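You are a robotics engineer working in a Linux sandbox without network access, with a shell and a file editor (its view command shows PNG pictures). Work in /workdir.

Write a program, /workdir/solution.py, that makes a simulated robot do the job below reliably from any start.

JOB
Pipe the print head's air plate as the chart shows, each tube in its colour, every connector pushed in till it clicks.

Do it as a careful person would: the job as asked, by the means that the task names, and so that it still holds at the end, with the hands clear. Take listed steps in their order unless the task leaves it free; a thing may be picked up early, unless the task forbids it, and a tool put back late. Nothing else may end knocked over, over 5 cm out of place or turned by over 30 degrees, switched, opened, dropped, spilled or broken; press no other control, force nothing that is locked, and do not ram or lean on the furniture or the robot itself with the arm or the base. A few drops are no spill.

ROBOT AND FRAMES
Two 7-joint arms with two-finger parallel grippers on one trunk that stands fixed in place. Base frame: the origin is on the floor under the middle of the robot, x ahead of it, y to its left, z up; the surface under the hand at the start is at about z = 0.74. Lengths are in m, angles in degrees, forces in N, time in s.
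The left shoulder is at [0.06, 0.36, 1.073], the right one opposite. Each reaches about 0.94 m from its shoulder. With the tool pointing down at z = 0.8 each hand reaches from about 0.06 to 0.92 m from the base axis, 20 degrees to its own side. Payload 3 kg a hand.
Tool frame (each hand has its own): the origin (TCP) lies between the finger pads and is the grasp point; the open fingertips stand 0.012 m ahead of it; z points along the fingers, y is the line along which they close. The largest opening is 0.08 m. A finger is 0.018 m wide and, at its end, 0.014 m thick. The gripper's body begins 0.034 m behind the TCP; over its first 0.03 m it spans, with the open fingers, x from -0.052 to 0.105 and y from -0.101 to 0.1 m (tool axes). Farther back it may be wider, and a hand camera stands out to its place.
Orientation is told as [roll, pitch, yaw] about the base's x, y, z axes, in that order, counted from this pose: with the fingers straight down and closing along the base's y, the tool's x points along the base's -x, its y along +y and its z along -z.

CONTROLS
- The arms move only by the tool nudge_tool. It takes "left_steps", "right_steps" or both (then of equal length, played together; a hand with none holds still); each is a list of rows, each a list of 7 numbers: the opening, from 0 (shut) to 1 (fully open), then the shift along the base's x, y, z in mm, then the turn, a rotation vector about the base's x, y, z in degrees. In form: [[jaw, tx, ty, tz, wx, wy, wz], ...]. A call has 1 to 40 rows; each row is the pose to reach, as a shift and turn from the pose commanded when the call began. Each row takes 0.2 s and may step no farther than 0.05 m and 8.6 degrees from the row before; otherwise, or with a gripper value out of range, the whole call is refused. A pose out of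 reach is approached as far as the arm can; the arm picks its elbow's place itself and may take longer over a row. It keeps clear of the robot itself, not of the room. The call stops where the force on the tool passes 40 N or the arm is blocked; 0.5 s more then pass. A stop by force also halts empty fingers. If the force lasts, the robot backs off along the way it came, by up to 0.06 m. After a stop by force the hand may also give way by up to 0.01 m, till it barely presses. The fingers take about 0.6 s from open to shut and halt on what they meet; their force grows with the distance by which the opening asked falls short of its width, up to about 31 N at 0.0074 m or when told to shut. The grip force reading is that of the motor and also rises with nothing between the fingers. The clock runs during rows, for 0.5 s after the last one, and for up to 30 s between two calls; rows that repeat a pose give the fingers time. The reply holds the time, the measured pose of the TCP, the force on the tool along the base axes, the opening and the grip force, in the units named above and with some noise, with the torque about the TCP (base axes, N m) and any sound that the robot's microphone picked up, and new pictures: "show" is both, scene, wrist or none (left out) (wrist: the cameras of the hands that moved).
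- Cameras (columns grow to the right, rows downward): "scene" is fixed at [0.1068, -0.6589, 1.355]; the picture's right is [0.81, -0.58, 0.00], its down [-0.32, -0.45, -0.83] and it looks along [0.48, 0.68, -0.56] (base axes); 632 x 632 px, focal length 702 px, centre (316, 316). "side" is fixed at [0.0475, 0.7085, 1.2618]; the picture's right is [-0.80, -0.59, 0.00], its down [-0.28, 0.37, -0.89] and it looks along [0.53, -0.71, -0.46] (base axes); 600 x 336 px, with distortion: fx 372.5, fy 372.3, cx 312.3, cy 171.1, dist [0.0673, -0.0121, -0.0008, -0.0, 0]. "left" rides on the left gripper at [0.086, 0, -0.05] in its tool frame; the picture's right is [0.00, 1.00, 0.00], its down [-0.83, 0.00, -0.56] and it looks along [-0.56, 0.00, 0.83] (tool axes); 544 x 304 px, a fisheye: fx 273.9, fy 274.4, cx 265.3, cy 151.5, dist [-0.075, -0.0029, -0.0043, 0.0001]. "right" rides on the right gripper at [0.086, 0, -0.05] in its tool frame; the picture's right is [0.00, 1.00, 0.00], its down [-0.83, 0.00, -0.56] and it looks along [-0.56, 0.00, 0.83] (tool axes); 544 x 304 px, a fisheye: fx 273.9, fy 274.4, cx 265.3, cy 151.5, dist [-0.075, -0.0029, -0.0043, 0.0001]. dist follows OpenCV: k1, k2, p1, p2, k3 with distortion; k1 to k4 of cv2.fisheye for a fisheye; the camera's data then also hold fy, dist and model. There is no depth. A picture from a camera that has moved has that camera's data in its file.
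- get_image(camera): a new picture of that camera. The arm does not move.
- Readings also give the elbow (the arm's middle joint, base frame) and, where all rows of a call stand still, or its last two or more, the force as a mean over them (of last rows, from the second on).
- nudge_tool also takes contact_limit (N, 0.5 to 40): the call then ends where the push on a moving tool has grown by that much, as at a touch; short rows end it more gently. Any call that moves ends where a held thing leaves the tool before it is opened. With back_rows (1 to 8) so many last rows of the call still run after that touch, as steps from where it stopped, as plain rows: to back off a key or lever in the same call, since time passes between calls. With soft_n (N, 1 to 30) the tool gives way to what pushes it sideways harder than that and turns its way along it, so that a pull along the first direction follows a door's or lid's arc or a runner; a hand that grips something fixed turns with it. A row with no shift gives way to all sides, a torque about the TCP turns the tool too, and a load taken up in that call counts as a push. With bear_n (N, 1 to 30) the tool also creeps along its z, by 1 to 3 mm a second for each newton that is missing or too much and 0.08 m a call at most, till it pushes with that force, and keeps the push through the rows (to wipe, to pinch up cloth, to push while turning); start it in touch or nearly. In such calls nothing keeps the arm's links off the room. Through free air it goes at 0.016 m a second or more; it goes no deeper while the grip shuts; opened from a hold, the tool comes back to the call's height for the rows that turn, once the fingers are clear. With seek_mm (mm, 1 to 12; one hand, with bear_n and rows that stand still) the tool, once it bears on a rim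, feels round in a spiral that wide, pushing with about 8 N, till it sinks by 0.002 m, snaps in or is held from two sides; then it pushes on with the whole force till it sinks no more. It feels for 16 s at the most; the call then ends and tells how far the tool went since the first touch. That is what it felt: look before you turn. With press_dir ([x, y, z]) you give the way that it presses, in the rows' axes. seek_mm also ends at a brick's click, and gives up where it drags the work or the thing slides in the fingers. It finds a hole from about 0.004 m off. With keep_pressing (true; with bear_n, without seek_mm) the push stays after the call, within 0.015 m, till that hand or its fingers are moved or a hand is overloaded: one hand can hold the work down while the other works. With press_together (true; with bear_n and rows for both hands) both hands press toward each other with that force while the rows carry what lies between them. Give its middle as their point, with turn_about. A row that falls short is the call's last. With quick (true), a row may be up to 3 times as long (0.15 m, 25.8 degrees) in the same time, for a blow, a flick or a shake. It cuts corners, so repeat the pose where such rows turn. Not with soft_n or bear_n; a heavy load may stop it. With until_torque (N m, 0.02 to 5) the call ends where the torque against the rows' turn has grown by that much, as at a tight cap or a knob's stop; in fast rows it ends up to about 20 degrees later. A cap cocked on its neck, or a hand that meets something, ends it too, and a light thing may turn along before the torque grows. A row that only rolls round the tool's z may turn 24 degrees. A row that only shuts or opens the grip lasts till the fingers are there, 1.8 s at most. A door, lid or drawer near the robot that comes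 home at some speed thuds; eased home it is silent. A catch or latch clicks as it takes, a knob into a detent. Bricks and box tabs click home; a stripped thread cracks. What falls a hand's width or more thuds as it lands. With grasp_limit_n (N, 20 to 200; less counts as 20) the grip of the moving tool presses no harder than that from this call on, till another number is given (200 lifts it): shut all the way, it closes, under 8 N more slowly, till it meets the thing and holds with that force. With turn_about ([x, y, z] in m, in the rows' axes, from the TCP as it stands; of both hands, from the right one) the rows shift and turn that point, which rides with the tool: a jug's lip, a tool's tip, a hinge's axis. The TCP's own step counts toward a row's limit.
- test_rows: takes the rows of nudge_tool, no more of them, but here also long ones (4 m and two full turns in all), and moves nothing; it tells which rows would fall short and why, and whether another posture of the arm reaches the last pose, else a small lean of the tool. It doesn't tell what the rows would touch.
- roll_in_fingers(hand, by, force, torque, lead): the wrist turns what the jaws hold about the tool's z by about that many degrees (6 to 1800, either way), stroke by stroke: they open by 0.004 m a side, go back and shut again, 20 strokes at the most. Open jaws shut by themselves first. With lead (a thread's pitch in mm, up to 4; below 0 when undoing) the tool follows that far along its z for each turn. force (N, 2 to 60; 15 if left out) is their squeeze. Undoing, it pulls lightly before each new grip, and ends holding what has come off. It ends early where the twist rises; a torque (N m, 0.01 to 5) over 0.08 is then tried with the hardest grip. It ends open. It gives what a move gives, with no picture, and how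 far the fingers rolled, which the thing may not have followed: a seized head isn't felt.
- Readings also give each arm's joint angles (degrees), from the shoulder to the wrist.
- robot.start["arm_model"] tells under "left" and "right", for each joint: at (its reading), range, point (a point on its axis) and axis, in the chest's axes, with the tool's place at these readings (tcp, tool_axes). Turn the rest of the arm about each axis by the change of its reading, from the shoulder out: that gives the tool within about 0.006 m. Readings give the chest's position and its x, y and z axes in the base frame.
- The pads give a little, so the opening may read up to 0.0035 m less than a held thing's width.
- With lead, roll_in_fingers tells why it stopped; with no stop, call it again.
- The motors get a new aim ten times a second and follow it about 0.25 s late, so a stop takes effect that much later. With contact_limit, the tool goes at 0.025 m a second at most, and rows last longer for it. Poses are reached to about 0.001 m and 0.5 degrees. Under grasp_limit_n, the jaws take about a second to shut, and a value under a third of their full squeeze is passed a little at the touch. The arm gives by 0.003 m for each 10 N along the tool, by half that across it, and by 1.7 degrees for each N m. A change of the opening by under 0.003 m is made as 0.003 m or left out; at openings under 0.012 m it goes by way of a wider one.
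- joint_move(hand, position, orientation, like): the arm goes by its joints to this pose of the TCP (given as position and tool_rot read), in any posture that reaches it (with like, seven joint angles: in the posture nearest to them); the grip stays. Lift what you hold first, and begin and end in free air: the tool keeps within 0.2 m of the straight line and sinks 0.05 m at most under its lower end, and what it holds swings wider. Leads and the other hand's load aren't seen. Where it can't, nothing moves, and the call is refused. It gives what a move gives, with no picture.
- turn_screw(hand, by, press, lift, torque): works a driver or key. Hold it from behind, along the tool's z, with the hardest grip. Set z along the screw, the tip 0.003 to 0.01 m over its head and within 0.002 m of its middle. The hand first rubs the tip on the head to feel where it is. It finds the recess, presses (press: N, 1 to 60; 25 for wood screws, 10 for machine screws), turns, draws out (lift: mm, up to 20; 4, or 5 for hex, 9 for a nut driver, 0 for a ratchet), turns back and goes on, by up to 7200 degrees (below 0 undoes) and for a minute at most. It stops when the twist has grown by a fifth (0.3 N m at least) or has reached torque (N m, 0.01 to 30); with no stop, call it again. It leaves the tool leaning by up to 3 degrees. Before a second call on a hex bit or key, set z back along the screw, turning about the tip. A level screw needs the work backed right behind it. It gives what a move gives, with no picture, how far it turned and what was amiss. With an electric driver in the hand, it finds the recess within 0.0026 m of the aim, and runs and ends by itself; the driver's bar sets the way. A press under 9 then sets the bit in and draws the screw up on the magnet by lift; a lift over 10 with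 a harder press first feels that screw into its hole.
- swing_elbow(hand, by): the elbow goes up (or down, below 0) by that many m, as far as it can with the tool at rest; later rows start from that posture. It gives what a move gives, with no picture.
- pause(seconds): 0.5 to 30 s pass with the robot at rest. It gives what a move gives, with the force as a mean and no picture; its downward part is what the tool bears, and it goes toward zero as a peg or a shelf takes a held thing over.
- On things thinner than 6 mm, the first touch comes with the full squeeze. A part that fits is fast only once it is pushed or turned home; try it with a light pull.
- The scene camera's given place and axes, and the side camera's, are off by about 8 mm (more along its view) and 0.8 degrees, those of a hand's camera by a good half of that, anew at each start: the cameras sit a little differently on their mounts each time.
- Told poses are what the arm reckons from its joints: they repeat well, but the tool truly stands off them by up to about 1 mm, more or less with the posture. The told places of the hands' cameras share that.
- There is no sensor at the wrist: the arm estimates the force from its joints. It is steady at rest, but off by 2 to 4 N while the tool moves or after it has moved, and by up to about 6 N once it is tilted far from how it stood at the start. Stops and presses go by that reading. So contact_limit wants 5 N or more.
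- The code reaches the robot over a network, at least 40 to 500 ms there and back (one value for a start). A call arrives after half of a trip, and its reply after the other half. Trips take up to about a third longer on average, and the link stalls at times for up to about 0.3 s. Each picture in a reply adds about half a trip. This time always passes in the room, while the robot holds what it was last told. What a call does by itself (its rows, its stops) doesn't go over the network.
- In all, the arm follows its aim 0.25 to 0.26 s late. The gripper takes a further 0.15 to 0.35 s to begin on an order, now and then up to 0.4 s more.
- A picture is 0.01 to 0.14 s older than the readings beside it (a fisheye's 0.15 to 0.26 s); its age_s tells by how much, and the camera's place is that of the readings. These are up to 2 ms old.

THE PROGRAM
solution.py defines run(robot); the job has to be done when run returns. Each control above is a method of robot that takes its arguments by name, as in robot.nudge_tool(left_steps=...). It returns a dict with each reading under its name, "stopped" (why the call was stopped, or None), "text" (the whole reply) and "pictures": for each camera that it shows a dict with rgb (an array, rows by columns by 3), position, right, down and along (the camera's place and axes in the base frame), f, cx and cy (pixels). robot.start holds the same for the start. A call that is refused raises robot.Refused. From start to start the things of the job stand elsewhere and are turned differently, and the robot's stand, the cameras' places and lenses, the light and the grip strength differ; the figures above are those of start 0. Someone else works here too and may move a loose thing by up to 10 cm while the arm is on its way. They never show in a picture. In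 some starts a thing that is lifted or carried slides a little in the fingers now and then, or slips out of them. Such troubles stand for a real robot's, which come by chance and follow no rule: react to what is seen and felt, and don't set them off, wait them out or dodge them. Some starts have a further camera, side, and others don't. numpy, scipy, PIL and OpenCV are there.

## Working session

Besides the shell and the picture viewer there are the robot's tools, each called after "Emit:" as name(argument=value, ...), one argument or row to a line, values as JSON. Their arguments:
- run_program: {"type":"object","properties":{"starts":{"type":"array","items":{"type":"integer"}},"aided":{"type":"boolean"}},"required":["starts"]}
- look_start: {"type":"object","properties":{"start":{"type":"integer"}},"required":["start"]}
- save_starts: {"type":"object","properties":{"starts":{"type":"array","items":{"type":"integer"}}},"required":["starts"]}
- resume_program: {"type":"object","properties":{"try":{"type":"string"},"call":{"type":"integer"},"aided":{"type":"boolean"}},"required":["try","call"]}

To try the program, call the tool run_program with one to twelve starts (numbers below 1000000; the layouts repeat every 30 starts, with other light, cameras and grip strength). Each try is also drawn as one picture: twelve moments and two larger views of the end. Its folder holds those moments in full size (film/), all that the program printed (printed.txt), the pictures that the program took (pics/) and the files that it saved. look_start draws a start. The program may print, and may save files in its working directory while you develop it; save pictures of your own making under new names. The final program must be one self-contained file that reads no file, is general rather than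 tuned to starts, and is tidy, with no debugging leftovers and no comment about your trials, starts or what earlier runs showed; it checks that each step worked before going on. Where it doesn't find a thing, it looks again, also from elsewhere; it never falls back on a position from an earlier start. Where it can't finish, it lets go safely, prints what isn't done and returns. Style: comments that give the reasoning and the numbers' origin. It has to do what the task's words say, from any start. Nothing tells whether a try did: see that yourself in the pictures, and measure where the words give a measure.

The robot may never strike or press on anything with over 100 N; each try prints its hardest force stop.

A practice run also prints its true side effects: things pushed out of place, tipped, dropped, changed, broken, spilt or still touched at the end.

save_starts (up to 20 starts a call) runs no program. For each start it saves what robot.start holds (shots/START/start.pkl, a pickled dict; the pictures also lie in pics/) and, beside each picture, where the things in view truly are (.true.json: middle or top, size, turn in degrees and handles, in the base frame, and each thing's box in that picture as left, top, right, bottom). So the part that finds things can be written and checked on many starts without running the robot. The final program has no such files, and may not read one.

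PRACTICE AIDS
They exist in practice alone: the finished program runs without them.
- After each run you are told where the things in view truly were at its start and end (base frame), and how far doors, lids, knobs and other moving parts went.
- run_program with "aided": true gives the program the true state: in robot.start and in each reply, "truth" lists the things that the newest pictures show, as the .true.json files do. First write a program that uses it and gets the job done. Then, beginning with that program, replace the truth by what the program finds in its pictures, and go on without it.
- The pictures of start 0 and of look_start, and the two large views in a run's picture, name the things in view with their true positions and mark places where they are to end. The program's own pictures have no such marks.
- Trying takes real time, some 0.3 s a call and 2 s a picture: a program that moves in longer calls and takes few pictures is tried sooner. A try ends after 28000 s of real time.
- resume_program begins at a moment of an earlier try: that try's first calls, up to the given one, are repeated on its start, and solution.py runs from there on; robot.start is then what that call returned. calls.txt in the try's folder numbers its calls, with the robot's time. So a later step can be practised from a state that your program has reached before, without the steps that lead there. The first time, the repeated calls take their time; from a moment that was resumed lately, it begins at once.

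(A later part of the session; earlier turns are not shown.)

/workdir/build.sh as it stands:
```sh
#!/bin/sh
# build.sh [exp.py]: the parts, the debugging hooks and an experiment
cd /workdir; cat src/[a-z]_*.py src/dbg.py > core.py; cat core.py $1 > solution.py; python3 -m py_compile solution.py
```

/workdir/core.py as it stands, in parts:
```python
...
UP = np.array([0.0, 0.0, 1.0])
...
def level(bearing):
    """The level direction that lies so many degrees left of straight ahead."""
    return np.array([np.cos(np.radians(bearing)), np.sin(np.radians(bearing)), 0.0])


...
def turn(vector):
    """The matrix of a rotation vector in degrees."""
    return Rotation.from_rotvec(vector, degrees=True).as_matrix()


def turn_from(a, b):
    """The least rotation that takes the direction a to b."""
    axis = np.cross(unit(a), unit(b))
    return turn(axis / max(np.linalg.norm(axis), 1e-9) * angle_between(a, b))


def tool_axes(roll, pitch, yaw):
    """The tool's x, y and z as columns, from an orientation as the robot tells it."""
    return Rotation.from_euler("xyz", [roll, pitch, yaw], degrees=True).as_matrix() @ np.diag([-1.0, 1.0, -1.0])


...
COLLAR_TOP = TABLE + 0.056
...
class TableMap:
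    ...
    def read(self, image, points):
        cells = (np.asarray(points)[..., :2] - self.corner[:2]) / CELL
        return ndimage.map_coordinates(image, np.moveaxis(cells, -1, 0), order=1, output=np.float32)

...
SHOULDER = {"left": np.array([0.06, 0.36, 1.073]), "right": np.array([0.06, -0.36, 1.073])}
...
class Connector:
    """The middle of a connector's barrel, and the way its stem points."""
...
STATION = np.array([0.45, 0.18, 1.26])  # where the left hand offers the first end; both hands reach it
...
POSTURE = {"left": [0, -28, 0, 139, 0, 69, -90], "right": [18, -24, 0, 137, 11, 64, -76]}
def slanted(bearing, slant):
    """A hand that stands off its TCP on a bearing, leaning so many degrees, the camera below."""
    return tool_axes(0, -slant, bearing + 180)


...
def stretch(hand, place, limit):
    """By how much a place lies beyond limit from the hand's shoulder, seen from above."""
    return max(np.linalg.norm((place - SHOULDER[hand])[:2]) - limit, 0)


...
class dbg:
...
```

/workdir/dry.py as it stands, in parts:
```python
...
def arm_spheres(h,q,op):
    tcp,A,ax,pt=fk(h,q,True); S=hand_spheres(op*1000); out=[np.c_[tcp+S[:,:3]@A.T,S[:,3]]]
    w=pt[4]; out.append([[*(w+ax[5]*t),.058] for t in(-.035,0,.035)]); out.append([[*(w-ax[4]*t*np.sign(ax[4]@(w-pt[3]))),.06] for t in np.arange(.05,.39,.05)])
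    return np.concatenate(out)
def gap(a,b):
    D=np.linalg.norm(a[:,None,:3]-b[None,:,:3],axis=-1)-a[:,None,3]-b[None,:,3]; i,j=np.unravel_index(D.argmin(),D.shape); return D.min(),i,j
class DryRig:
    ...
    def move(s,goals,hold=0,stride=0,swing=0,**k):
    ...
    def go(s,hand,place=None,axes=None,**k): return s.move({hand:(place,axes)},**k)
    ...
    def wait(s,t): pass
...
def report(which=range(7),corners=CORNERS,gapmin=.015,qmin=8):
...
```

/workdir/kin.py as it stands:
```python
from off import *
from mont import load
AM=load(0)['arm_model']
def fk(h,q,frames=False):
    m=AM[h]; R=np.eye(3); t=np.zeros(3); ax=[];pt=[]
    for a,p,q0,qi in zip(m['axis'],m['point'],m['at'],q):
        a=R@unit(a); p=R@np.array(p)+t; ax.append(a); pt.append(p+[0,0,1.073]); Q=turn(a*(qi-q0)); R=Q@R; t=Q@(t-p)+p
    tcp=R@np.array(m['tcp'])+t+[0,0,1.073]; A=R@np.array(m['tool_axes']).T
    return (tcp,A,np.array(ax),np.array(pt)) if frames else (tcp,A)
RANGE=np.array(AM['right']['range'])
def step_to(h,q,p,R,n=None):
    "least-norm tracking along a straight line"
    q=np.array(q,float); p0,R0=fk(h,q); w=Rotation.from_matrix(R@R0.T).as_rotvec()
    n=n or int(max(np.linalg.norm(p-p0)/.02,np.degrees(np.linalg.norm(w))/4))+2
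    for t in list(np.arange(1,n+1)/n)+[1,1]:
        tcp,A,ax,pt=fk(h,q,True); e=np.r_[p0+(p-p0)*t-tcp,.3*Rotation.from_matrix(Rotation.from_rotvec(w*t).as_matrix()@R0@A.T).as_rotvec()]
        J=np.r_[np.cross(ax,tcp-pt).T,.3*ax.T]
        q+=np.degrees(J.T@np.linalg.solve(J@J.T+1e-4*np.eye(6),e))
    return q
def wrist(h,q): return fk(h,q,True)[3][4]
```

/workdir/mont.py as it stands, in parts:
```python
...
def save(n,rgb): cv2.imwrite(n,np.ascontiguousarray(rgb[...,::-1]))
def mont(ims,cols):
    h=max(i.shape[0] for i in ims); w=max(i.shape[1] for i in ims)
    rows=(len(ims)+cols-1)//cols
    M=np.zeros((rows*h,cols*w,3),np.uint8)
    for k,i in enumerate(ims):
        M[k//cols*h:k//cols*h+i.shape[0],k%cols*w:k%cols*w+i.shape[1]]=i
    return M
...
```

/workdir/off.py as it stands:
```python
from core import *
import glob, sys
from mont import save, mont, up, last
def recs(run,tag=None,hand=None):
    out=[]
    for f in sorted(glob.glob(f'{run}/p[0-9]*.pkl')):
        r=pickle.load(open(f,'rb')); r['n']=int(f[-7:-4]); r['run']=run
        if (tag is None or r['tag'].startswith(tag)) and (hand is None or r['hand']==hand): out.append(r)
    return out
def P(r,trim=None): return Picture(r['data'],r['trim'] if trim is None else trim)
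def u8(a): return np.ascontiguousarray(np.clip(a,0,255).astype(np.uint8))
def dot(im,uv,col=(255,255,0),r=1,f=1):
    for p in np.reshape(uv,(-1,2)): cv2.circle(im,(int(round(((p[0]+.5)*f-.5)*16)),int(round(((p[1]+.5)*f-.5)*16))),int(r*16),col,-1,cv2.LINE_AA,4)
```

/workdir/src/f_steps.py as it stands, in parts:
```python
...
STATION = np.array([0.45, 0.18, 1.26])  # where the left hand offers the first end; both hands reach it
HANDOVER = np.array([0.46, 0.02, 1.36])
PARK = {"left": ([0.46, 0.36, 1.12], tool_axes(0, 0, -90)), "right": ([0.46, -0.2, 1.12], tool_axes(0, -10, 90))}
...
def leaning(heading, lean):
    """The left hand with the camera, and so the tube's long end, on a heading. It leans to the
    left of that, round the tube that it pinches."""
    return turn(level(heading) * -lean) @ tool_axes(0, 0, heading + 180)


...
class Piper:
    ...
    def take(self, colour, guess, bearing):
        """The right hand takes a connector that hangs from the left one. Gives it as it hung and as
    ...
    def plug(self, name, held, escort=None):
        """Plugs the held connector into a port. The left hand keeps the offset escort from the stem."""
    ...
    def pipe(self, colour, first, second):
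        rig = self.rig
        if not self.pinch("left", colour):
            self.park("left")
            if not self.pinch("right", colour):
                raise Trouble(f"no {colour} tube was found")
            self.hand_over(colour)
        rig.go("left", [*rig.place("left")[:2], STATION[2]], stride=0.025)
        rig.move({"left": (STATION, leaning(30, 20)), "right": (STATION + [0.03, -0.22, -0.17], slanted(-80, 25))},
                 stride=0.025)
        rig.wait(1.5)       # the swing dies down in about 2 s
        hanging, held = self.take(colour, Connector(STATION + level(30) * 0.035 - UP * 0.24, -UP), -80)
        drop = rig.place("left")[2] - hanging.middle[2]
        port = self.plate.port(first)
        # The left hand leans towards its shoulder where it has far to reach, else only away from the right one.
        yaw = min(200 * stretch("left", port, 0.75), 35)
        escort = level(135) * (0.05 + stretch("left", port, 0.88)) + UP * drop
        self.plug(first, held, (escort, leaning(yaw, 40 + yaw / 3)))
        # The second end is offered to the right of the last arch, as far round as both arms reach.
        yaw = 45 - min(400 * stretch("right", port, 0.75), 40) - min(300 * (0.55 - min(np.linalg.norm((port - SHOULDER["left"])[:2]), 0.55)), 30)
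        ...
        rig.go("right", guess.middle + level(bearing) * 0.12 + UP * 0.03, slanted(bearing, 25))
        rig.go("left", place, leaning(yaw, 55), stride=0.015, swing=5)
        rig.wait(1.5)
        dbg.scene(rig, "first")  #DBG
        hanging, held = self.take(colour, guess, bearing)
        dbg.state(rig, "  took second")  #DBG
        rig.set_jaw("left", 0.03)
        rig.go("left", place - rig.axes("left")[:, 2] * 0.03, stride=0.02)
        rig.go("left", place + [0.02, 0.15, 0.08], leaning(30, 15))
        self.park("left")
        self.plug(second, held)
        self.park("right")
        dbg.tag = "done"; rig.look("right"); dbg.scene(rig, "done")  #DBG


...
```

```bash
cd /workdir && cat > d2.py <<'E'
from dry import *
def lean_(heading,lean,conv): return turn(level(heading) * -lean) @ tool_axes(0, 0, heading+conv)
def marg(h,q): RG=np.array(AM[h]['range']); return np.minimum(q-RG[:,0],RG[:,1]-q)
ports={'nearL':(.47+.078,.035+.1588),'farL':(.63+.078,.035+.1588),'nearR':(.47+.078,-.17-.149),'farR':(.63+.078,-.17-.149),'mid':(.63,-.06),'AIRnL':(.47-.0755,.035+.114),'AIRnR':(.47-.0755,-.17+.114),'AIRfR':(.63-.0755,-.17+.114)}
drop=.235
for conv in (180,0):
  print('conv',conv)
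  for name,xy in ports.items():
    port=np.array([*xy,COLLAR_TOP]); row=[]
    for heading in (0,20,40,60,80):
      best=None
      for lean in (30,40,50):
        out=level(heading+180); place=port+out*.03+level(heading+90)*stretch('left',port,.885)+UP*(drop+.001)
        q=step_to('left',POSTURE['left'],STATION,lean_(45,20,conv)); q=step_to('left',q,place,lean_(heading,lean,conv)); e=np.linalg.norm(fk('left',q)[0]-place)
        L=arm_spheres('left',q,.003); c=place+out*.048-UP*.093
        for b in (-60,-80,-100):
            R=turn_from(-UP,out*.25-UP)@turn(level(b)*15*np.sign((place-c)@level(b+90)))@slanted(b,38)
            q2=step_to('right',POSTURE['right'],c,R); g=gap(L,arm_spheres('right',q2,.048))[0]
            m=min(marg('left',q).min(),marg('right',q2).min()); s=min(g*1000,m,abs(q[5])+5,40-e*1e4)
            if best is None or s>best[0]: best=(s,lean,b,round(g*1000),round(marg('left',q).min()),round(q[5]),round(marg('right',q2).min()))
      row.append(f'{heading}:{best[0]:.0f}{best[1:]}'.replace(' ',''))
    print(name,*row)
E
time python3 d2.py
```

```text
conv 180
nearL 0:9(40,-100,11,9,52,44) 20:14(40,-100,14,24,32,46) 40:15(40,-100,15,24,13,47) 60:11(50,-60,21,11,-22,67) 80:14(50,-60,22,14,-19,69)
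farL 0:7(40,-100,11,7,65,57) 20:14(40,-100,14,20,46,59) 40:15(50,-60,15,15,29,49) 60:13(40,-60,14,41,8,49) 80:13(50,-60,22,25,-8,46)
nearR 0:15(50,-100,15,44,25,20) 20:14(40,-100,14,53,20,21) 40:15(40,-100,15,55,22,22) 60:17(50,-80,17,54,32,33) 80:2(40,-60,2,44,59,45)
farR 0:15(50,-100,15,43,45,50) 20:21(50,-100,21,49,20,47) 40:16(50,-80,21,44,11,54) 60:22(50,-80,22,45,26,54) 80:-74(50,-60,13,22,53,58)
mid 0:13(50,-100,15,13,46,43) 20:21(50,-100,21,21,24,42) 40:12(40,-80,14,40,7,48) 60:15(40,-80,15,43,10,50) 80:22(50,-60,22,64,31,61)
AIRnL 0:8(40,-100,11,8,37,34) 20:5(30,-100,5,6,29,33) 40:4(30,-80,5,4,20,34) 60:5(30,-80,8,5,17,33) 80:8(30,-80,10,8,20,33)
AIRnR 0:11(40,-100,11,29,25,12) 20:10(40,-80,11,28,7,10) 40:11(50,-60,15,11,-22,15) 60:15(50,-60,21,23,-10,16) 80:15(40,-60,15,33,17,17)
AIRfR 0:11(40,-100,11,24,38,32) 20:15(50,-80,15,15,20,35) 40:8(30,-100,8,49,17,29) 60:22(50,-80,22,50,17,36) 80:22(50,-60,22,56,37,46)
conv 0
nearL 0:15(50,-100,15,35,62,44) 20:21(50,-100,21,28,45,46) 40:21(50,-80,21,26,26,59) 60:12(40,-60,14,26,7,67) 80:4(50,-60,4,9,-24,69)
farL 0:15(50,-100,15,67,62,57) 20:21(50,-100,21,57,42,59) 40:21(50,-80,21,53,21,57) 60:13(50,-60,21,25,-8,49) 80:-7(30,-60,-5,-7,25,46)
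nearR 0:15(50,-100,15,51,18,20) 20:11(50,-80,15,32,6,29) 40:16(50,-80,21,21,11,31) 60:5(50,-60,5,15,21,42) 80:-13(40,-60,-4,-13,51,45)
farR 0:15(50,-100,15,36,40,50) 20:21(50,-100,21,42,19,47) 40:11(40,-80,12,11,34,54) 60:10(50,-60,10,18,24,62) 80:-54(50,-60,8,-20,49,58)
mid 0:15(50,-100,15,64,36,43) 20:17(50,-100,21,45,12,42) 40:14(50,-60,15,24,-9,58) 60:12(40,-60,12,27,10,59) 80:3(50,-60,3,18,7,61)
AIRnL 0:11(40,-100,11,11,55,34) 20:7(40,-80,11,7,41,37) 40:6(40,-60,11,6,27,39) 60:11(50,-60,21,11,8,38) 80:3(50,-60,3,9,2,39)
AIRnR 0:12(50,-100,15,29,37,12) 20:10(40,-80,11,30,17,10) 40:10(40,-60,11,30,5,15) 60:13(50,-60,21,25,-8,16) 80:3(50,-60,3,14,21,17)
AIRfR 0:15(50,-100,15,51,36,32) 20:19(50,-100,21,47,14,30) 40:17(50,-80,21,17,-16,35) 60:17(50,-60,21,21,-12,44) 80:3(50,-60,3,20,7,46)
real	0m7.573s
user	0m7.558s
sys	0m0.061s
```

```bash
cd /workdir && python3 - <<'E'
s=open('src/f_steps.py').read()
a=s.index('        rig.go("left", [*rig.place("left")[:2], STATION[2]], stride=0.025)')
b=s.index('        rig.wait(1.5)\n        dbg.scene')
new='''        rig.go("left", [*rig.place("left")[:2], STATION[2]], tool_axes(0, 0, -90), stride=0.025)
        rig.move({"left": (STATION, leaning(HEADING, LEAN)), "right": (STATION + [0.03, -0.22, -0.17], slanted(-80, 25))},
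                 stride=0.025)
        rig.wait(1.5)       # the swing dies down in about 2 s
        hanging, held = self.take(colour, Connector(STATION + level(HEADING) * 0.035 - UP * 0.24, -UP), -80)
        drop = rig.place("left")[2] - hanging.middle[2]
        port = self.plate.port(first)
        # The left hand keeps within its reach.
        inwards = level(135) * (stretch("left", port, 0.885) - min(max(0.5 - np.linalg.norm((port - SHOULDER["left"])[:2]), 0), 0.06))
        self.plug(first, held, (ESCORT + inwards + UP * (drop - 0.005), None))
        # The second end is offered to the right of the last arch.
        bearing, outwards = BEARING2, level(HEADING + 180)
        place = port + outwards * 0.03 + inwards + UP * (drop + 0.001)
        guess = Connector(place + outwards * 0.048 - UP * (0.328 - drop), outwards * 0.25 - UP)
        rig.go("right", guess.middle + level(bearing) * 0.12 + UP * 0.03, slanted(bearing, 25))
        rig.go("left", place, leaning(HEADING, LEAN), stride=0.015, swing=5)
'''
s=s[:a]+new+s[b:]
s=s.replace('''HANDOVER = np.array([0.46, 0.02, 1.36])''','''HANDOVER = np.array([0.5, -0.02, 1.36])
HEADING, LEAN, BEARING2, ESCORT = 40, 42, -80, level(65) * 0.05''')
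s=s.replace('''rig.go("left", place + [0.02, 0.15, 0.08], leaning(30, 15))''','''rig.go("left", place + [0.02, 0.15, 0.08], leaning(60, 15))''')
open('src/f_steps.py','w').write(s)
E
./build.sh; cat > d1.py <<'E'
from dry import *
for k in (dict(),dict(ESCORT=level(45)*.05,BEARING2=-90,LEAN=38)):
    core.__dict__.update(k); print(k); report((0,1,2,4,6),gapmin=.012)
E
time python3 d1.py
```

```text
{}
  pipe:827 right q4 (8, '2:P') 2:P
  locate:659 right q4 (2, '2:P') 2:P
  take:744 right q4 (6, '2:P') 2:P
  take:745 right q4 (7, '2:P') 2:P
  plug:768 right q4 (6, '2:1B') 2:1B 2:2B
  plug:772 right q4 (2, '2:2B') 2:1B 2:2B
  plug:782 right q4 (5, '2:2B') 2:1B 2:2B
  plug:804 right q4 (6, '2:1B') 2:1B 2:2B
{'ESCORT': array([0.03535534, 0.03535534, 0.        ]), 'BEARING2': -90, 'LEAN': 38}
  plug:804 gap (8, '0:P', 28, 50) 0:P
  take:745 gap (10, '0:1A', 28, 50) 0:1A 0:1B 0:2B 0:3A 0:P 1:1A 1:1B 1:2B 1:3A 1:P 2:1A 2:1B 2:2B 2:3A 2:P 3:1A 3:1B 3:2B 3:3A 3:P
  pipe:827 right q4 (2, '2:P') 2:P
  locate:659 right q4 (-1, '2:P') 2:P
  take:744 right q4 (2, '2:P') 2:P
  take:745 right q4 (4, '2:P') 2:P
  plug:768 right q4 (6, '2:1B') 2:1B 2:2B
  plug:772 right q4 (2, '2:2B') 2:1B 2:2B
  plug:782 right q4 (5, '2:2B') 2:1B 2:2B
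  plug:804 right q4 (6, '2:1B') 2:1B 2:2B
  plug:768 left q4 (-15, '3:3A') 3:3A
  plug:768 left reach (-52, '3:3A') 3:3A
  plug:772 left q4 (-24, '3:3A') 3:3A
  plug:772 left reach (-36, '3:3A') 3:3A
  plug:782 left q4 (-16, '3:3A') 3:3A
  plug:783 left q4 (-12, '3:3A') 3:3A
  plug:784 left q4 (-13, '3:3A') 3:3A
  plug:788 left q4 (-13, '3:3A') 3:3A
  pipe:828 left q4 (-13, '3:3A') 3:3A
  pipe:834 left q4 (-20, '3:3A') 3:3A
  pipe:835 left q4 (-21, '3:3A') 3:3A
  pipe:836 left q4 (-92, '3:3A') 3:3A
real	0m16.091s
user	0m16.102s
sys	0m0.091s
```

Emit:
run_program(
  starts=[0,1,2],
  aided=true,
)

```text
start 0: the program crashed; ended at 159 s after 94 calls; force stops 1, the hardest at 41 N; side effects: air plugb is still touched; air tube black is still touched; picture: runs/019_start0/film.png
truly, at the start (base frame, m): black air tube middle [0.392, 0.361, 0.743]; black tube connector middle [0.394, 0.256, 0.746], turned 31.0 degrees; black tube connector middle [0.433, 0.265, 0.746], turned -178.0 degrees; green air tube middle [0.722, 0.356, 0.744]; green tube connector middle [0.756, 0.254, 0.746], turned -155.0 degrees; green tube connector middle [0.781, 0.276, 0.746], turned -157.0 degrees; orange air tube middle [0.682, 0.364, 0.744]; orange tube connector middle [0.658, 0.264, 0.746], turned 174.0 degrees; orange tube connector middle [0.683, 0.261, 0.747], turned -153.0 degrees; green air tube middle [0.362, -0.285, 0.742]; green tube connector middle [0.387, -0.183, 0.746], turned -24.0 degrees; green tube connector middle [0.423, -0.2, 0.746], turned -24.0 degrees; orange air tube middle [0.516, -0.326, 0.743]; orange tube connector middle [0.526, -0.222, 0.746], turned 87.0 degrees; orange tube connector middle [0.564, -0.234, 0.746],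 turned 2.0 degrees; green air tube middle [0.477, 0.37, 0.743]
truly, at the end (base frame, m): black air tube middle [0.545, 0.117, 0.894]; black tube connector middle [0.504, 0.146, 0.809], turned 143.0 degrees; black tube connector middle [0.506, 0.075, 0.814], turned 143.0 degrees; green air tube middle [0.722, 0.356, 0.744]; green tube connector middle [0.756, 0.254, 0.746], turned -155.0 degrees; green tube connector middle [0.781, 0.276, 0.746], turned -157.0 degrees; orange air tube middle [0.682, 0.364, 0.744]; orange tube connector middle [0.658, 0.264, 0.746], turned 174.0 degrees; orange tube connector middle [0.683, 0.261, 0.747], turned -153.0 degrees; green air tube middle [0.362, -0.285, 0.742]; green tube connector middle [0.387, -0.183, 0.746], turned -24.0 degrees; green tube connector middle [0.423, -0.2, 0.746], turned -24.0 degrees; orange air tube middle [0.516, -0.326, 0.743]; orange tube connector middle [0.526, -0.222, 0.746], turned 87.0 degrees; orange tube connector middle [0.564, -0.234, 0.746], turned 2.0 degrees; green air tube middle [0.477, 0.37, 0.743]
Traceback (most recent call last):
  File "solution.py", line 849, in run
    piper.pipe(colour, first, second)
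    ~~~~~~~~~~^^^^^^^^^^^^^^^^^^^^^^^
  File "solution.py", line 837, in pipe
    self.plug(second, held)
    ~~~~~~~~~^^^^^^^^^^^^^^
  File "solution.py", line 800, in plug
    raise Trouble(f"{name} did not click")
<run_path>.Trouble: P did not click

start 1: the program crashed; ended at 98 s after 62 calls; force stops 1, the hardest at 44 N; side effects: air plugb is still touched; air tube black is still touched; picture: runs/019_start1/film.png
truly, at the start (base frame, m): black air tube middle [0.376, 0.256, 0.743]; black tube connector middle [0.34, 0.158, 0.746], turned 10.0 degrees; black tube connector middle [0.379, 0.152, 0.746], turned 160.0 degrees; green air tube middle [0.658, 0.222, 0.745]; green tube connector middle [0.695, 0.126, 0.746], turned 34.0 degrees; green tube connector middle [0.73, 0.145, 0.746], turned 34.0 degrees; orange air tube middle [0.608, 0.259, 0.743]; orange tube connector middle [0.549, 0.173, 0.746], turned 11.0 degrees; orange tube connector middle [0.586, 0.157, 0.746], turned 24.0 degrees; green air tube middle [0.389, -0.473, 0.743]; green tube connector middle [0.344, -0.378, 0.746], turned 43.0 degrees; green tube connector middle [0.383, -0.368, 0.746], turned -177.0 degrees; orange air tube middle [0.498, -0.482, 0.743]; orange tube connector middle [0.488, -0.377, 0.746], turned 98.0 degrees; orange tube connector middle [0.528, -0.381, 0.746], turned 13.0 degrees; green air tube middle [0.503, 0.249, 0.743]
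truly, at the end (base frame, m): black air tube middle [0.466, 0.021, 0.94]; black tube connector middle [0.443, 0.007, 0.931], turned -47.0 degrees; black tube connector middle [0.456, -0.013, 0.81], turned -37.0 degrees; green air tube middle [0.658, 0.222, 0.745]; green tube connector middle [0.695, 0.126, 0.746], turned 34.0 degrees; green tube connector middle [0.73, 0.145, 0.746], turned 34.0 degrees; orange air tube middle [0.608, 0.259, 0.743]; orange tube connector middle [0.549, 0.173, 0.746], turned 11.0 degrees; orange tube connector middle [0.586, 0.157, 0.746], turned 24.0 degrees; green air tube middle [0.389, -0.473, 0.743]; green tube connector middle [0.344, -0.378, 0.746], turned 43.0 degrees; green tube connector middle [0.383, -0.368, 0.746], turned -177.0 degrees; orange air tube middle [0.498, -0.482, 0.743]; orange tube connector middle [0.488, -0.377, 0.746], turned 98.0 degrees; orange tube connector middle [0.528, -0.381, 0.746], turned 13.0 degrees; green air tube middle [0.503, 0.249, 0.743]
Traceback (most recent call last):
  File "solution.py", line 849, in run
    piper.pipe(colour, first, second)
    ~~~~~~~~~~^^^^^^^^^^^^^^^^^^^^^^^
  File "solution.py", line 822, in pipe
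    self.plug(first, held, (ESCORT + inwards + UP * (drop - 0.005), None))
    ~~~~~~~~~^^^^^^^^^^^^^^^^^^^^^^^^^^^^^^^^^^^^^^^^^^^^^^^^^^^^^^^^^^^^^
  File "solution.py", line 800, in plug
    raise Trouble(f"{name} did not click")
<run_path>.Trouble: AIR did not click

start 2: the program crashed; ended at 154 s after 94 calls; force stops 1, the hardest at 42 N; side effects: air pluga is still touched; air tube black is still touched; picture: runs/019_start2/film.png
truly, at the start (base frame, m): black air tube middle [0.371, 0.271, 0.743]; black tube connector middle [0.331, 0.174, 0.746], turned 8.0 degrees; black tube connector middle [0.37, 0.166, 0.746], turned 158.0 degrees; green air tube middle [0.663, 0.336, 0.745]; green tube connector middle [0.624, 0.243, 0.746], turned -29.0 degrees; green tube connector middle [0.663, 0.234, 0.747], turned -38.0 degrees; orange air tube middle [0.557, 0.268, 0.743]; orange tube connector middle [0.526, 0.168, 0.746], turned 16.0 degrees; orange tube connector middle [0.566, 0.165, 0.746], turned 12.0 degrees; green air tube middle [0.423, -0.457, 0.743]; green tube connector middle [0.407, -0.354, 0.746], turned 26.0 degrees; green tube connector middle [0.447, -0.355, 0.746], turned 166.0 degrees; orange air tube middle [0.544, -0.439, 0.743]; orange tube connector middle [0.488, -0.35, 0.746], turned 124.0 degrees; orange tube connector middle [0.526, -0.336, 0.746], turned 39.0 degrees; green air tube middle [0.452, 0.302, 0.743]
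truly, at the end (base frame, m): black air tube middle [0.472, 0.015, 0.907]; black tube connector middle [0.456, -0.024, 0.813], turned -33.0 degrees; black tube connector middle [0.454, 0.046, 0.81], turned -32.0 degrees; green air tube middle [0.663, 0.336, 0.745]; green tube connector middle [0.624, 0.243, 0.746], turned -29.0 degrees; green tube connector middle [0.663, 0.234, 0.747], turned -38.0 degrees; orange air tube middle [0.557, 0.268, 0.743]; orange tube connector middle [0.526, 0.168, 0.746], turned 16.0 degrees; orange tube connector middle [0.566, 0.165, 0.746], turned 12.0 degrees; green air tube middle [0.423, -0.457, 0.743]; green tube connector middle [0.407, -0.354, 0.746], turned 26.0 degrees; green tube connector middle [0.447, -0.355, 0.746], turned 166.0 degrees; orange air tube middle [0.544, -0.439, 0.743]; orange tube connector middle [0.488, -0.35, 0.746], turned 124.0 degrees; orange tube connector middle [0.526, -0.336, 0.746], turned 39.0 degrees; green air tube middle [0.452, 0.302, 0.743]
Traceback (most recent call last):
  File "solution.py", line 849, in run
    piper.pipe(colour, first, second)
    ~~~~~~~~~~^^^^^^^^^^^^^^^^^^^^^^^
  File "solution.py", line 837, in pipe
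    self.plug(second, held)
    ~~~~~~~~~^^^^^^^^^^^^^^
  File "solution.py", line 800, in plug
    raise Trouble(f"{name} did not click")
<run_path>.Trouble: P did not click
```

```bash
cd /workdir; for s in 0 1 2; do echo "--- $s"; cut -c1-260 runs/019_start$s/log.txt; done
```

```text
--- 0
calibrated 75 0.16 [0.5797,0.0303,0.7958,-0.0247] [-1.6,3.0,-0.9,-2.7,-6.8,-7.5] [-1.8,0.3,0.1,4.6,0.2,-4.2]
== AIR call 26 t 46.8 real 48 l [0.459,0.36,1.12] [0,0,-90] op 0.08 q [0,-28,0,140,0,68,-90] r [0.46,-0.2,1.121] [0,-10,90] op 0.08 q [18,-24,0,137,10,64,-76]
  pinch left 0.0 [0.4138,0.3716,0.744] -80.281
   call 33 59.4 STOP row 7 (left hand): the force on the tool changed by as much as was as []
  pinched call 34 t 61.3 real 63 l [0.413,0.371,0.752] [0,0,-80] op 0.0026 q [-2,20,0,161,2,0,-84] r [0.46,-0.2,1.12] [0,-10,90] op 0.08 q [18,-24,0,137,10,64,-76]
  locate black off guess [3.8,-5.3,11.6] at [0.4806,0.1972,1.0316] tilt [0.8,-3.6] 0.746 0.7946 true [0.4, 0.8, 1.4] tilt 3
   held [0.2,0.0,6.7] true [0.5, -1.2, 2.0] tilt 16 op 0.0124 
  port AIR 2 [0.0818,-0.1071,0.3648]
   tip [-0.8,0.4,2.2] true [0.7, -0.8, 1.7] tilt 0 op 0.0124 
  hover call 56 t 95.5 real 166 l [0.53,0.184,1.021] [42,0,-140] op 0.0026 q [61,-15,-38,150,63,11,-177] r [0.505,0.141,0.827] [0,-38,115] op 0.0124 q [20,42,26,105,40,32,-110]
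   call 58 101.8 STOP row 5 (right hand): it sank and bears again, or is held from two side ['heard: snap']
   tip [-0.3,2.2,-11.5] true [-0.0, -0.4, 1.3] tilt 1 op 0.0123 heard: snap
  locate black off guess [2.2,-2.1,2.5] at [0.4512,0.0879,0.9275] tilt [-9.8,-8.7] 0.7404 0.9018 true [-0.2, 1.1, 1.5] tilt 13
   held [-0.6,-0.0,5.5] true [-1.4, 0.3, 6.9] tilt 9 op 0.0124 
  took second call 75 t 125.4 real 249 l [0.485,0.121,1.025] [42,0,-140] op 0.0026 q [65,-17,-29,152,66,3,-171] r [0.446,0.084,0.932] [-4,-31,104] op 0.0124 q [22,14,26,129,47,24,-98]
  port P 2 [-0.0841,-0.2728,0.638]
   tip [0.1,0.3,3.1] true [-0.5, 0.2, 7.4] tilt 2 op 0.0123 heard: snap
  hover call 89 t 144.1 real 307 l [0.46,0.359,1.12] [0,0,-90] op 0.0296 q [-2,-28,2,140,1,68,-91] r [0.508,0.07,0.826] [0,-38,115] op 0.0123 q [17,36,22,113,46,35,-119]
   call 90 153.6 STOP row 5 (right hand): it sank and bears again, or is held from two side []
   tip [-0.5,2.4,-12.4] true [0.2, -0.6, 6.9] tilt 1 op 0.0123 
   call 91 OFF right 0.0066 0 [16,38,23,112,47,34,-121]
   tip [-0.6,2.5,-12.4] true [0.2, -0.6, 6.9] tilt 1 op 0.0123 
   call 92 OFF right 0.0065 0 [16,38,23,112,46,34,-121]
   tip [-0.6,2.4,-12.4] true [0.2, -0.5, 7.0] tilt 1 op 0.0123 
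   call 93 159.1 STOP row 3 (right hand): the force on the tool passed its limit at 41 N (t []
   tip [-0.5,2.5,-12.3] true [0.1, -0.6, 6.9] tilt 1 op 0.0123 
--- 1
calibrated 72 0.23 [0.5297,-0.1172,0.7954,0.0707] [-2.5,0.9,-3.2,-0.1,-4.7,-1.9] [-0.3,3.0,-4.1,-9.8,3.4,-12.2]
== AIR call 26 t 44.1 real 48 l [0.46,0.36,1.121] [0,0,-90] op 0.0799 q [1,-28,-1,139,0,69,-90] r [0.46,-0.2,1.12] [0,-10,90] op 0.0799 q [16,-24,2,137,12,64,-77]
  pinch left 0.0 [0.3597,0.2571,0.744] -104.3559
   call 33 54.3 STOP row 7 (left hand): the force on the tool changed by as much as was as []
  pinched call 34 t 55.9 real 64 l [0.36,0.258,0.752] [0,0,-104] op 0.0025 q [18,18,-2,166,-13,-4,-75] r [0.46,-0.2,1.12] [0,-10,90] op 0.0799 q [16,-24,2,137,12,64,-77]
  locate black off guess [3.0,0.1,5.5] at [0.4798,0.2026,1.0255] tilt [-2.5,0.7] 0.7671 0.9018 true [0.2, -3.6, 0.5] tilt 3
   held [0.7,0.0,6.6] true [0.8, -6.4, -1.1] tilt 18 op 0.013 
  port AIR 2 [-0.2,1.6,1.0]
   tip [0.7,-0.7,1.9] true [2.5, -5.0, -1.2] tilt 3 op 0.0126 
  hover call 56 t 86.0 real 161 l [0.475,0.044,1.028] [42,0,-140] op 0.0025 q [62,-8,-16,146,70,1,-165] r [0.456,-0.005,0.827] [0,-38,115] op 0.0126 q [18,24,17,129,58,36,-132]
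   call 58 92.2 STOP row 5 (right hand): it sank and bears again, or is held from two side []
   tip [-0.5,-6.2,-9.1] true [2.6, -5.5, -0.2] tilt 4 op 0.0126 
   call 59 OFF right 0.0099 0 [17,26,18,129,58,36,-134]
   tip [-0.0,-6.2,-9.1] true [2.2, -5.4, -0.2] tilt 4 op 0.0126 
   call 60 95.9 STOP row 5 (right hand): the force on the tool passed its limit at 44 N (t []
   tip [-0.2,-6.2,-9.2] true [2.3, -5.4, -0.1] tilt 3 op 0.0126 
   call 61 OFF right 0.01 0 [17,26,18,129,58,36,-134]
   tip [0.2,-6.2,-9.0] true [1.9, -5.3, -0.4] tilt 3 op 0.0126 
--- 2
calibrated 77 0.18 [0.5292,-0.0687,0.7958,0.0272] [1.4,-2.0,2.9,-5.5,-3.8,-9.9] [1.6,3.2,0.7,-2.9,3.1,-2.0]
== AIR call 26 t 47.0 real 48 l [0.46,0.36,1.121] [0,0,-90] op 0.08 q [0,-28,0,139,0,69,-90] r [0.46,-0.199,1.121] [0,-10,90] op 0.08 q [18,-24,1,137,10,64,-76]
  pinch left 0.0 [0.3509,0.2786,0.744] -105.1426
   call 33 58.1 STOP row 9 (left hand): the force on the tool changed by as much as was as []
  pinched call 34 t 60.0 real 64 l [0.351,0.279,0.753] [0,0,-105] op 0.0029 q [16,17,-2,169,-6,-6,-85] r [0.461,-0.2,1.121] [0,-10,90] op 0.08 q [18,-24,1,137,10,64,-76]
  locate black off guess [3.7,-5.8,12.3] at [0.4805,0.1967,1.0323] tilt [-2.4,-1.4] 0.7553 0.8036 true [0.5, 0.3, -0.3] tilt 3
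   held [0.1,0.0,6.9] true [-0.4, 0.4, -0.6] tilt 18 op 0.0119 
  port AIR 2 [0.41,0.0721,0.5208]
   tip [0.8,0.2,1.6] true [-0.9, 0.1, -1.0] tilt 3 op 0.0119 
  hover call 56 t 92.9 real 169 l [0.475,0.092,1.019] [42,0,-140] op 0.0029 q [84,-18,-44,154,53,-4,-158] r [0.457,0.042,0.826] [0,-38,115] op 0.0119 q [21,28,19,124,58,34,-128]
   call 58 98.3 STOP row 5 (right hand): it sank and bears again, or is held from two side ['heard: snap']
   tip [0.9,-0.4,-8.7] true [-0.1, -0.1, -0.6] tilt 3 op 0.0119 heard: snap
  locate black off guess [4.6,-3.8,5.4] at [0.3985,-0.0084,0.928] tilt [-12.3,-6.7] 0.4732 0.8661 true [0.5, 0.4, 1.0] tilt 15
   held [-0.3,-0.0,5.9] true [-0.4, 0.5, 5.1] tilt 9 op 0.0123 
  took second call 75 t 121.6 real 251 l [0.43,0.026,1.024] [42,0,-140] op 0.0029 q [81,-13,-29,153,56,-8,-148] r [0.393,-0.012,0.933] [-2,-34,101] op 0.0123 q [28,-1,16,146,65,30,-114]
  port P 2 [0.2463,-0.0345,0.427]
   tip [0.2,-0.9,1.7] true [-0.2, -0.0, 6.1] tilt 5 op 0.0122 heard: snap
  hover call 89 t 139.4 real 299 l [0.46,0.36,1.12] [0,0,-90] op 0.0299 q [-5,-28,4,139,2,69,-92] r [0.458,-0.029,0.825] [0,-37,115] op 0.0122 q [22,23,11,131,60,39,-136]
   call 90 148.0 STOP row 5 (right hand): it sank and bears again, or is held from two side []
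   tip [-0.3,1.9,-12.3] true [-1.0, -0.4, 6.0] tilt 4 op 0.0122 
   call 91 OFF right 0.0066 0 [21,25,12,130,62,39,-138]
   tip [-0.2,2.0,-12.3] true [-1.1, -0.4, 6.1] tilt 4 op 0.0122 
   call 92 OFF right 0.0067 0 [20,25,12,130,62,39,-138]
   tip [-0.2,2.0,-12.3] true [-1.0, -0.4, 6.1] tilt 4 op 0.0122 
   call 93 153.2 STOP row 2 (right hand): the force on the tool passed its limit at 42 N (t []
   tip [-0.3,2.1,-12.3] true [-0.0, -0.4, 6.1] tilt 4 op 0.0122 
```

```bash
cd /workdir && cat mont.py; cat > v1.py <<'E'
from off import *
ims=[]
for run in sys.argv[1].split(','):
  for r in recs('runs/'+run):
    if r['tag'] in sys.argv[2].split(',') and (len(sys.argv)<4 or int(sys.argv[3])<=r['n']<=int(sys.argv[4])):
        im=u8(r['data']['rgb']); im=im[:,100:440].copy(); cv2.putText(im,f"{run[-7:]} {r['n']} {r['tag']}",(3,14),0,.45,(255,255,0),1); ims.append(im)
save(mont(ims,4))
E
python3 v1.py 019_start0,019_start1 pre,held,hover,in
```

```text
import sys, pickle, cv2, numpy as np
def load(i): return pickle.load(open(f'shots/{i}/start.pkl','rb'))
def save(n,rgb): cv2.imwrite(n,np.ascontiguousarray(rgb[...,::-1]))
def mont(ims,cols):
    h=max(i.shape[0] for i in ims); w=max(i.shape[1] for i in ims)
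    rows=(len(ims)+cols-1)//cols
    M=np.zeros((rows*h,cols*w,3),np.uint8)
    for k,i in enumerate(ims):
        M[k//cols*h:k//cols*h+i.shape[0],k%cols*w:k%cols*w+i.shape[1]]=i
    return M
up=lambda a,f: cv2.resize(a,None,fx=f,fy=f,interpolation=cv2.INTER_CUBIC if f>1 else cv2.INTER_AREA)
import glob
def last(): return sorted(glob.glob('runs/*'))[-1]
def pic(n,c,run=None): return pickle.load(open(f'{run or last()}/{n}.pkl','rb'))['pictures'][c]
def im(n,c,run=None,flip=False):
    a=pic(n,c,run)['rgb']; return a[::-1,::-1] if flip else aTraceback (most recent call last):
  File "/workdir/v1.py", line 7, in <module>
    save(mont(ims,4))
    ~~~~^^^^^^^^^^^^^
TypeError: save() missing 1 required positional argument: 'rgb'
```

View /workdir/v/a.png

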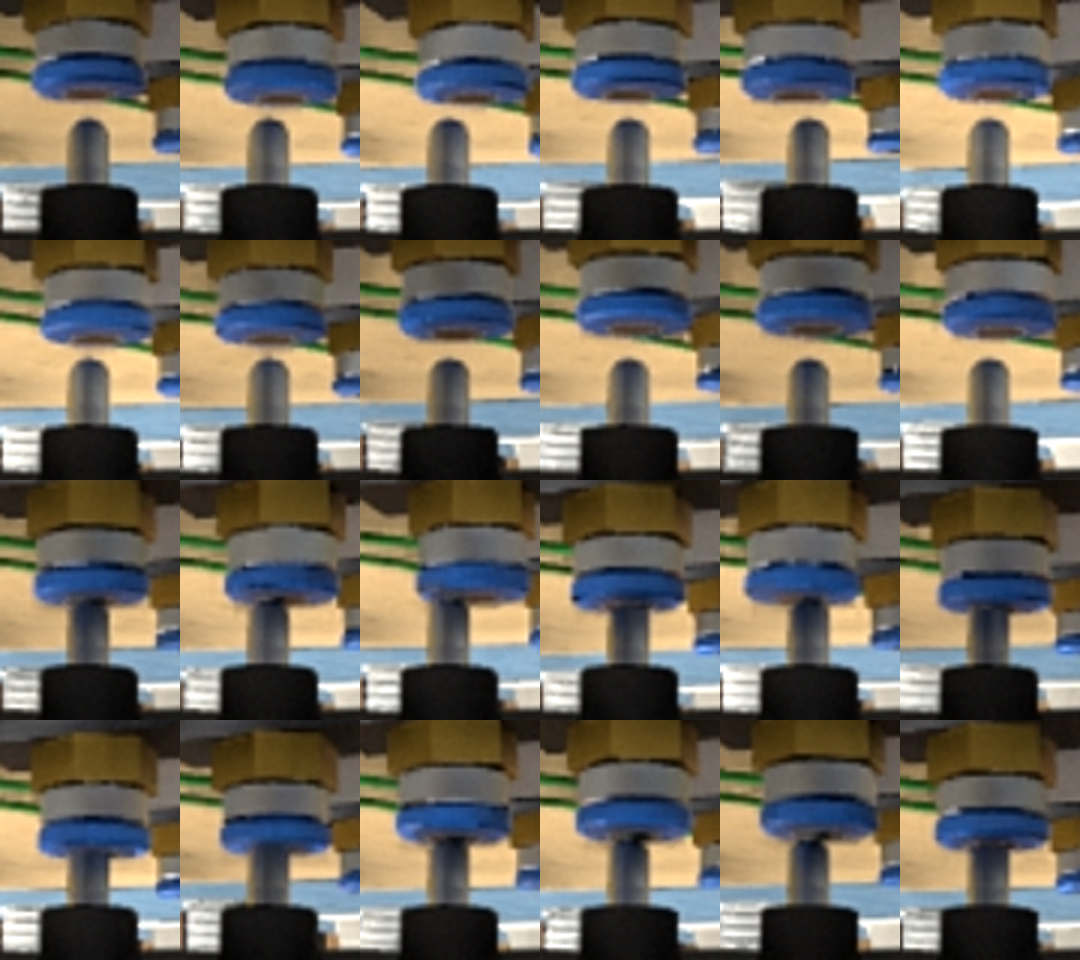

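```bash
cd /workdir && cat > v1.py <<'E'
from off import *
ims=[]
for run in sys.argv[1].split(','):
  for r in recs('runs/'+run):
    if r['tag'] in sys.argv[2].split(',') and (len(sys.argv)<4 or int(sys.argv[3])<=r['n']<=int(sys.argv[4])):
        im=u8(r['data']['rgb'])[::-1,::-1]; im=im[:,130:430].copy(); cv2.putText(im,f"{run[-7:]} {r['n']} {r['tag']}",(3,14),0,.45,(255,255,0),1); ims.append(im)
save('v/a.png',mont(ims,4))
E
python3 v1.py 019_start0,019_start1 pre,held,hover,in
```

```text
(no output)
```

View /workdir/v/a.png

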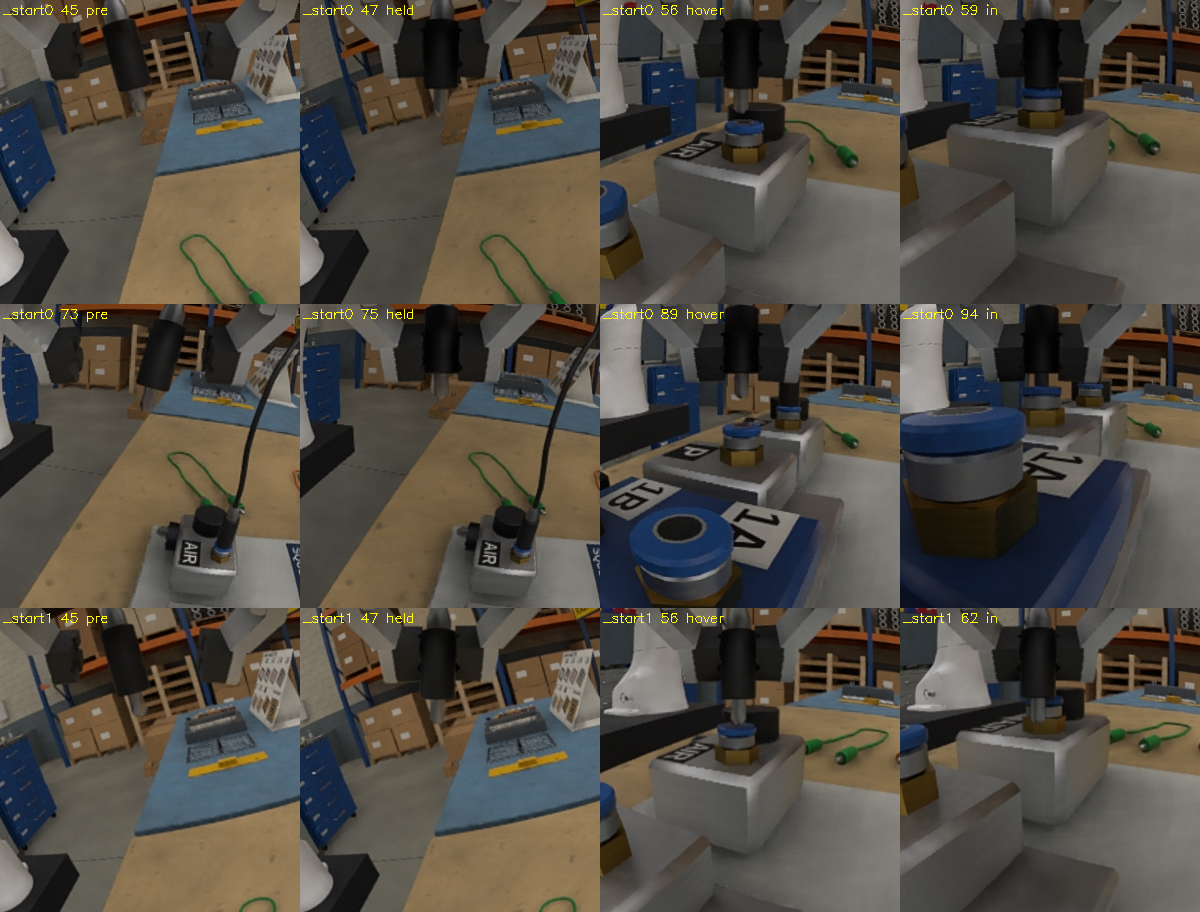

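```bash
cd /workdir && cat > t14.py <<'E'
from off import *
for s in (0,1,2):
  R=recs(f'runs/019_start{s}'); print('--',s,{k:v for k,v in R[0]['data'].items() if k in('f','fy','cx','cy','dist','age_s')})
  for r in R:
    if r['tag'] in('hang','pre','held','hover','port'):
        ts=[t for t in r['truth'] or [] if 'black tube conn' in t['name']]
        print(r['n'],r['tag'],r['reply']['clock'],[(np.round(t['centre'],4).tolist(),t['tilt']) for t in ts])
print(ts[0])
E
python3 t14.py | cut -c1-220
```

```text
-- 0 {'f': 273.9, 'cx': 265.3, 'cy': 151.5, 'fy': 274.4, 'dist': array([-0.075 , -0.0029, -0.0043,  0.0001]), 'age_s': 0.242}
40 hang 75.4 [([0.48, 0.198, 1.033], 3), ([0.408, 0.152, 1.166], 17)]
42 hang 77.7 [([0.481, 0.198, 1.033], 3), ([0.416, 0.145, 1.164], 14)]
45 pre 82.1 [([0.481, 0.197, 1.033], 3), ([0.416, 0.145, 1.164], 14)]
47 held 84.4 [([0.487, 0.198, 1.032], 16), ([0.416, 0.146, 1.164], 14)]
50 port 88.5 [([0.536, 0.158, 0.895], 0), ([0.523, 0.169, 0.999], 16)]
52 port 90.5 [([0.473, 0.129, 0.896], 1), ([0.459, 0.138, 1.0], 16)]
56 hover 95.5 [([0.504, 0.144, 0.823], 0), ([0.489, 0.153, 0.927], 17)]
68 hang 116.2 [([0.504, 0.146, 0.809], 1), ([0.451, 0.089, 0.929], 14)]
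70 hang 118.4 [([0.504, 0.146, 0.809], 1), ([0.451, 0.089, 0.929], 13)]
73 pre 122.9 [([0.504, 0.146, 0.809], 1), ([0.451, 0.089, 0.929], 14)]
75 held 125.4 [([0.504, 0.146, 0.809], 1), ([0.444, 0.088, 0.934], 9)]
83 port 137.5 [([0.504, 0.146, 0.809], 1), ([0.538, 0.088, 0.9], 2)]
85 port 139.5 [([0.504, 0.146, 0.809], 1), ([0.475, 0.059, 0.902], 2)]
89 hover 144.1 [([0.504, 0.146, 0.809], 1), ([0.506, 0.074, 0.83], 2)]
-- 1 {'f': 273.9, 'cx': 265.3, 'cy': 151.5, 'fy': 274.4, 'dist': array([-0.075 , -0.0029, -0.0043,  0.0001]), 'age_s': 0.24}
40 hang 67.8 [([0.409, 0.151, 1.172], 20), ([0.479, 0.2, 1.026], 3)]
42 hang 69.7 [([0.417, 0.143, 1.171], 17), ([0.48, 0.199, 1.026], 3)]
45 pre 73.4 [([0.417, 0.143, 1.171], 17), ([0.48, 0.199, 1.026], 3)]
47 held 75.3 [([0.417, 0.143, 1.171], 17), ([0.485, 0.198, 1.023], 18)]
50 port 79.9 [([0.475, 0.022, 1.009], 17), ([0.488, 0.007, 0.892], 3)]
52 port 81.6 [([0.412, -0.008, 1.01], 17), ([0.425, -0.024, 0.892], 3)]
56 hover 86.0 [([0.443, 0.008, 0.938], 17), ([0.457, -0.007, 0.82], 3)]
-- 2 {'f': 273.9, 'cx': 265.3, 'cy': 151.5, 'fy': 274.4, 'dist': array([-0.075 , -0.0029, -0.0043,  0.0001]), 'age_s': 0.246}
40 hang 72.8 [([0.409, 0.154, 1.166], 20), ([0.48, 0.198, 1.032], 3)]
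42 hang 75.0 [([0.418, 0.142, 1.165], 15), ([0.481, 0.197, 1.032], 3)]
45 pre 79.1 [([0.418, 0.142, 1.165], 15), ([0.481, 0.197, 1.032], 3)]
47 held 81.2 [([0.418, 0.142, 1.165], 15), ([0.485, 0.199, 1.03], 18)]
50 port 85.9 [([0.47, 0.07, 1.0], 18), ([0.485, 0.06, 0.892], 3)]
52 port 87.9 [([0.406, 0.042, 0.999], 18), ([0.421, 0.031, 0.893], 3)]
56 hover 92.9 [([0.438, 0.052, 0.928], 20), ([0.454, 0.046, 0.82], 3)]
68 hang 112.7 [([0.399, -0.008, 0.928], 15), ([0.454, 0.045, 0.81], 2)]
70 hang 114.9 [([0.399, -0.008, 0.929], 15), ([0.454, 0.045, 0.81], 2)]
73 pre 119.3 [([0.399, -0.008, 0.929], 15), ([0.454, 0.045, 0.81], 2)]
75 held 121.6 [([0.392, -0.008, 0.933], 9), ([0.454, 0.045, 0.81], 2)]
83 port 132.4 [([0.487, -0.01, 0.899], 5), ([0.454, 0.045, 0.81], 1)]
85 port 134.4 [([0.424, -0.041, 0.899], 5), ([0.454, 0.045, 0.81], 1)]
89 hover 139.4 [([0.456, -0.026, 0.827], 5), ([0.454, 0.046, 0.81], 1)]
{'name': 'black tube connector', 'centre': [0.456, -0.026, 0.827], 'size': [0.013, 0.013, 0.046], 'yaw': -33.0, 'tilt': 5, 'foot_top_z': [0.803, 0.85]}
```

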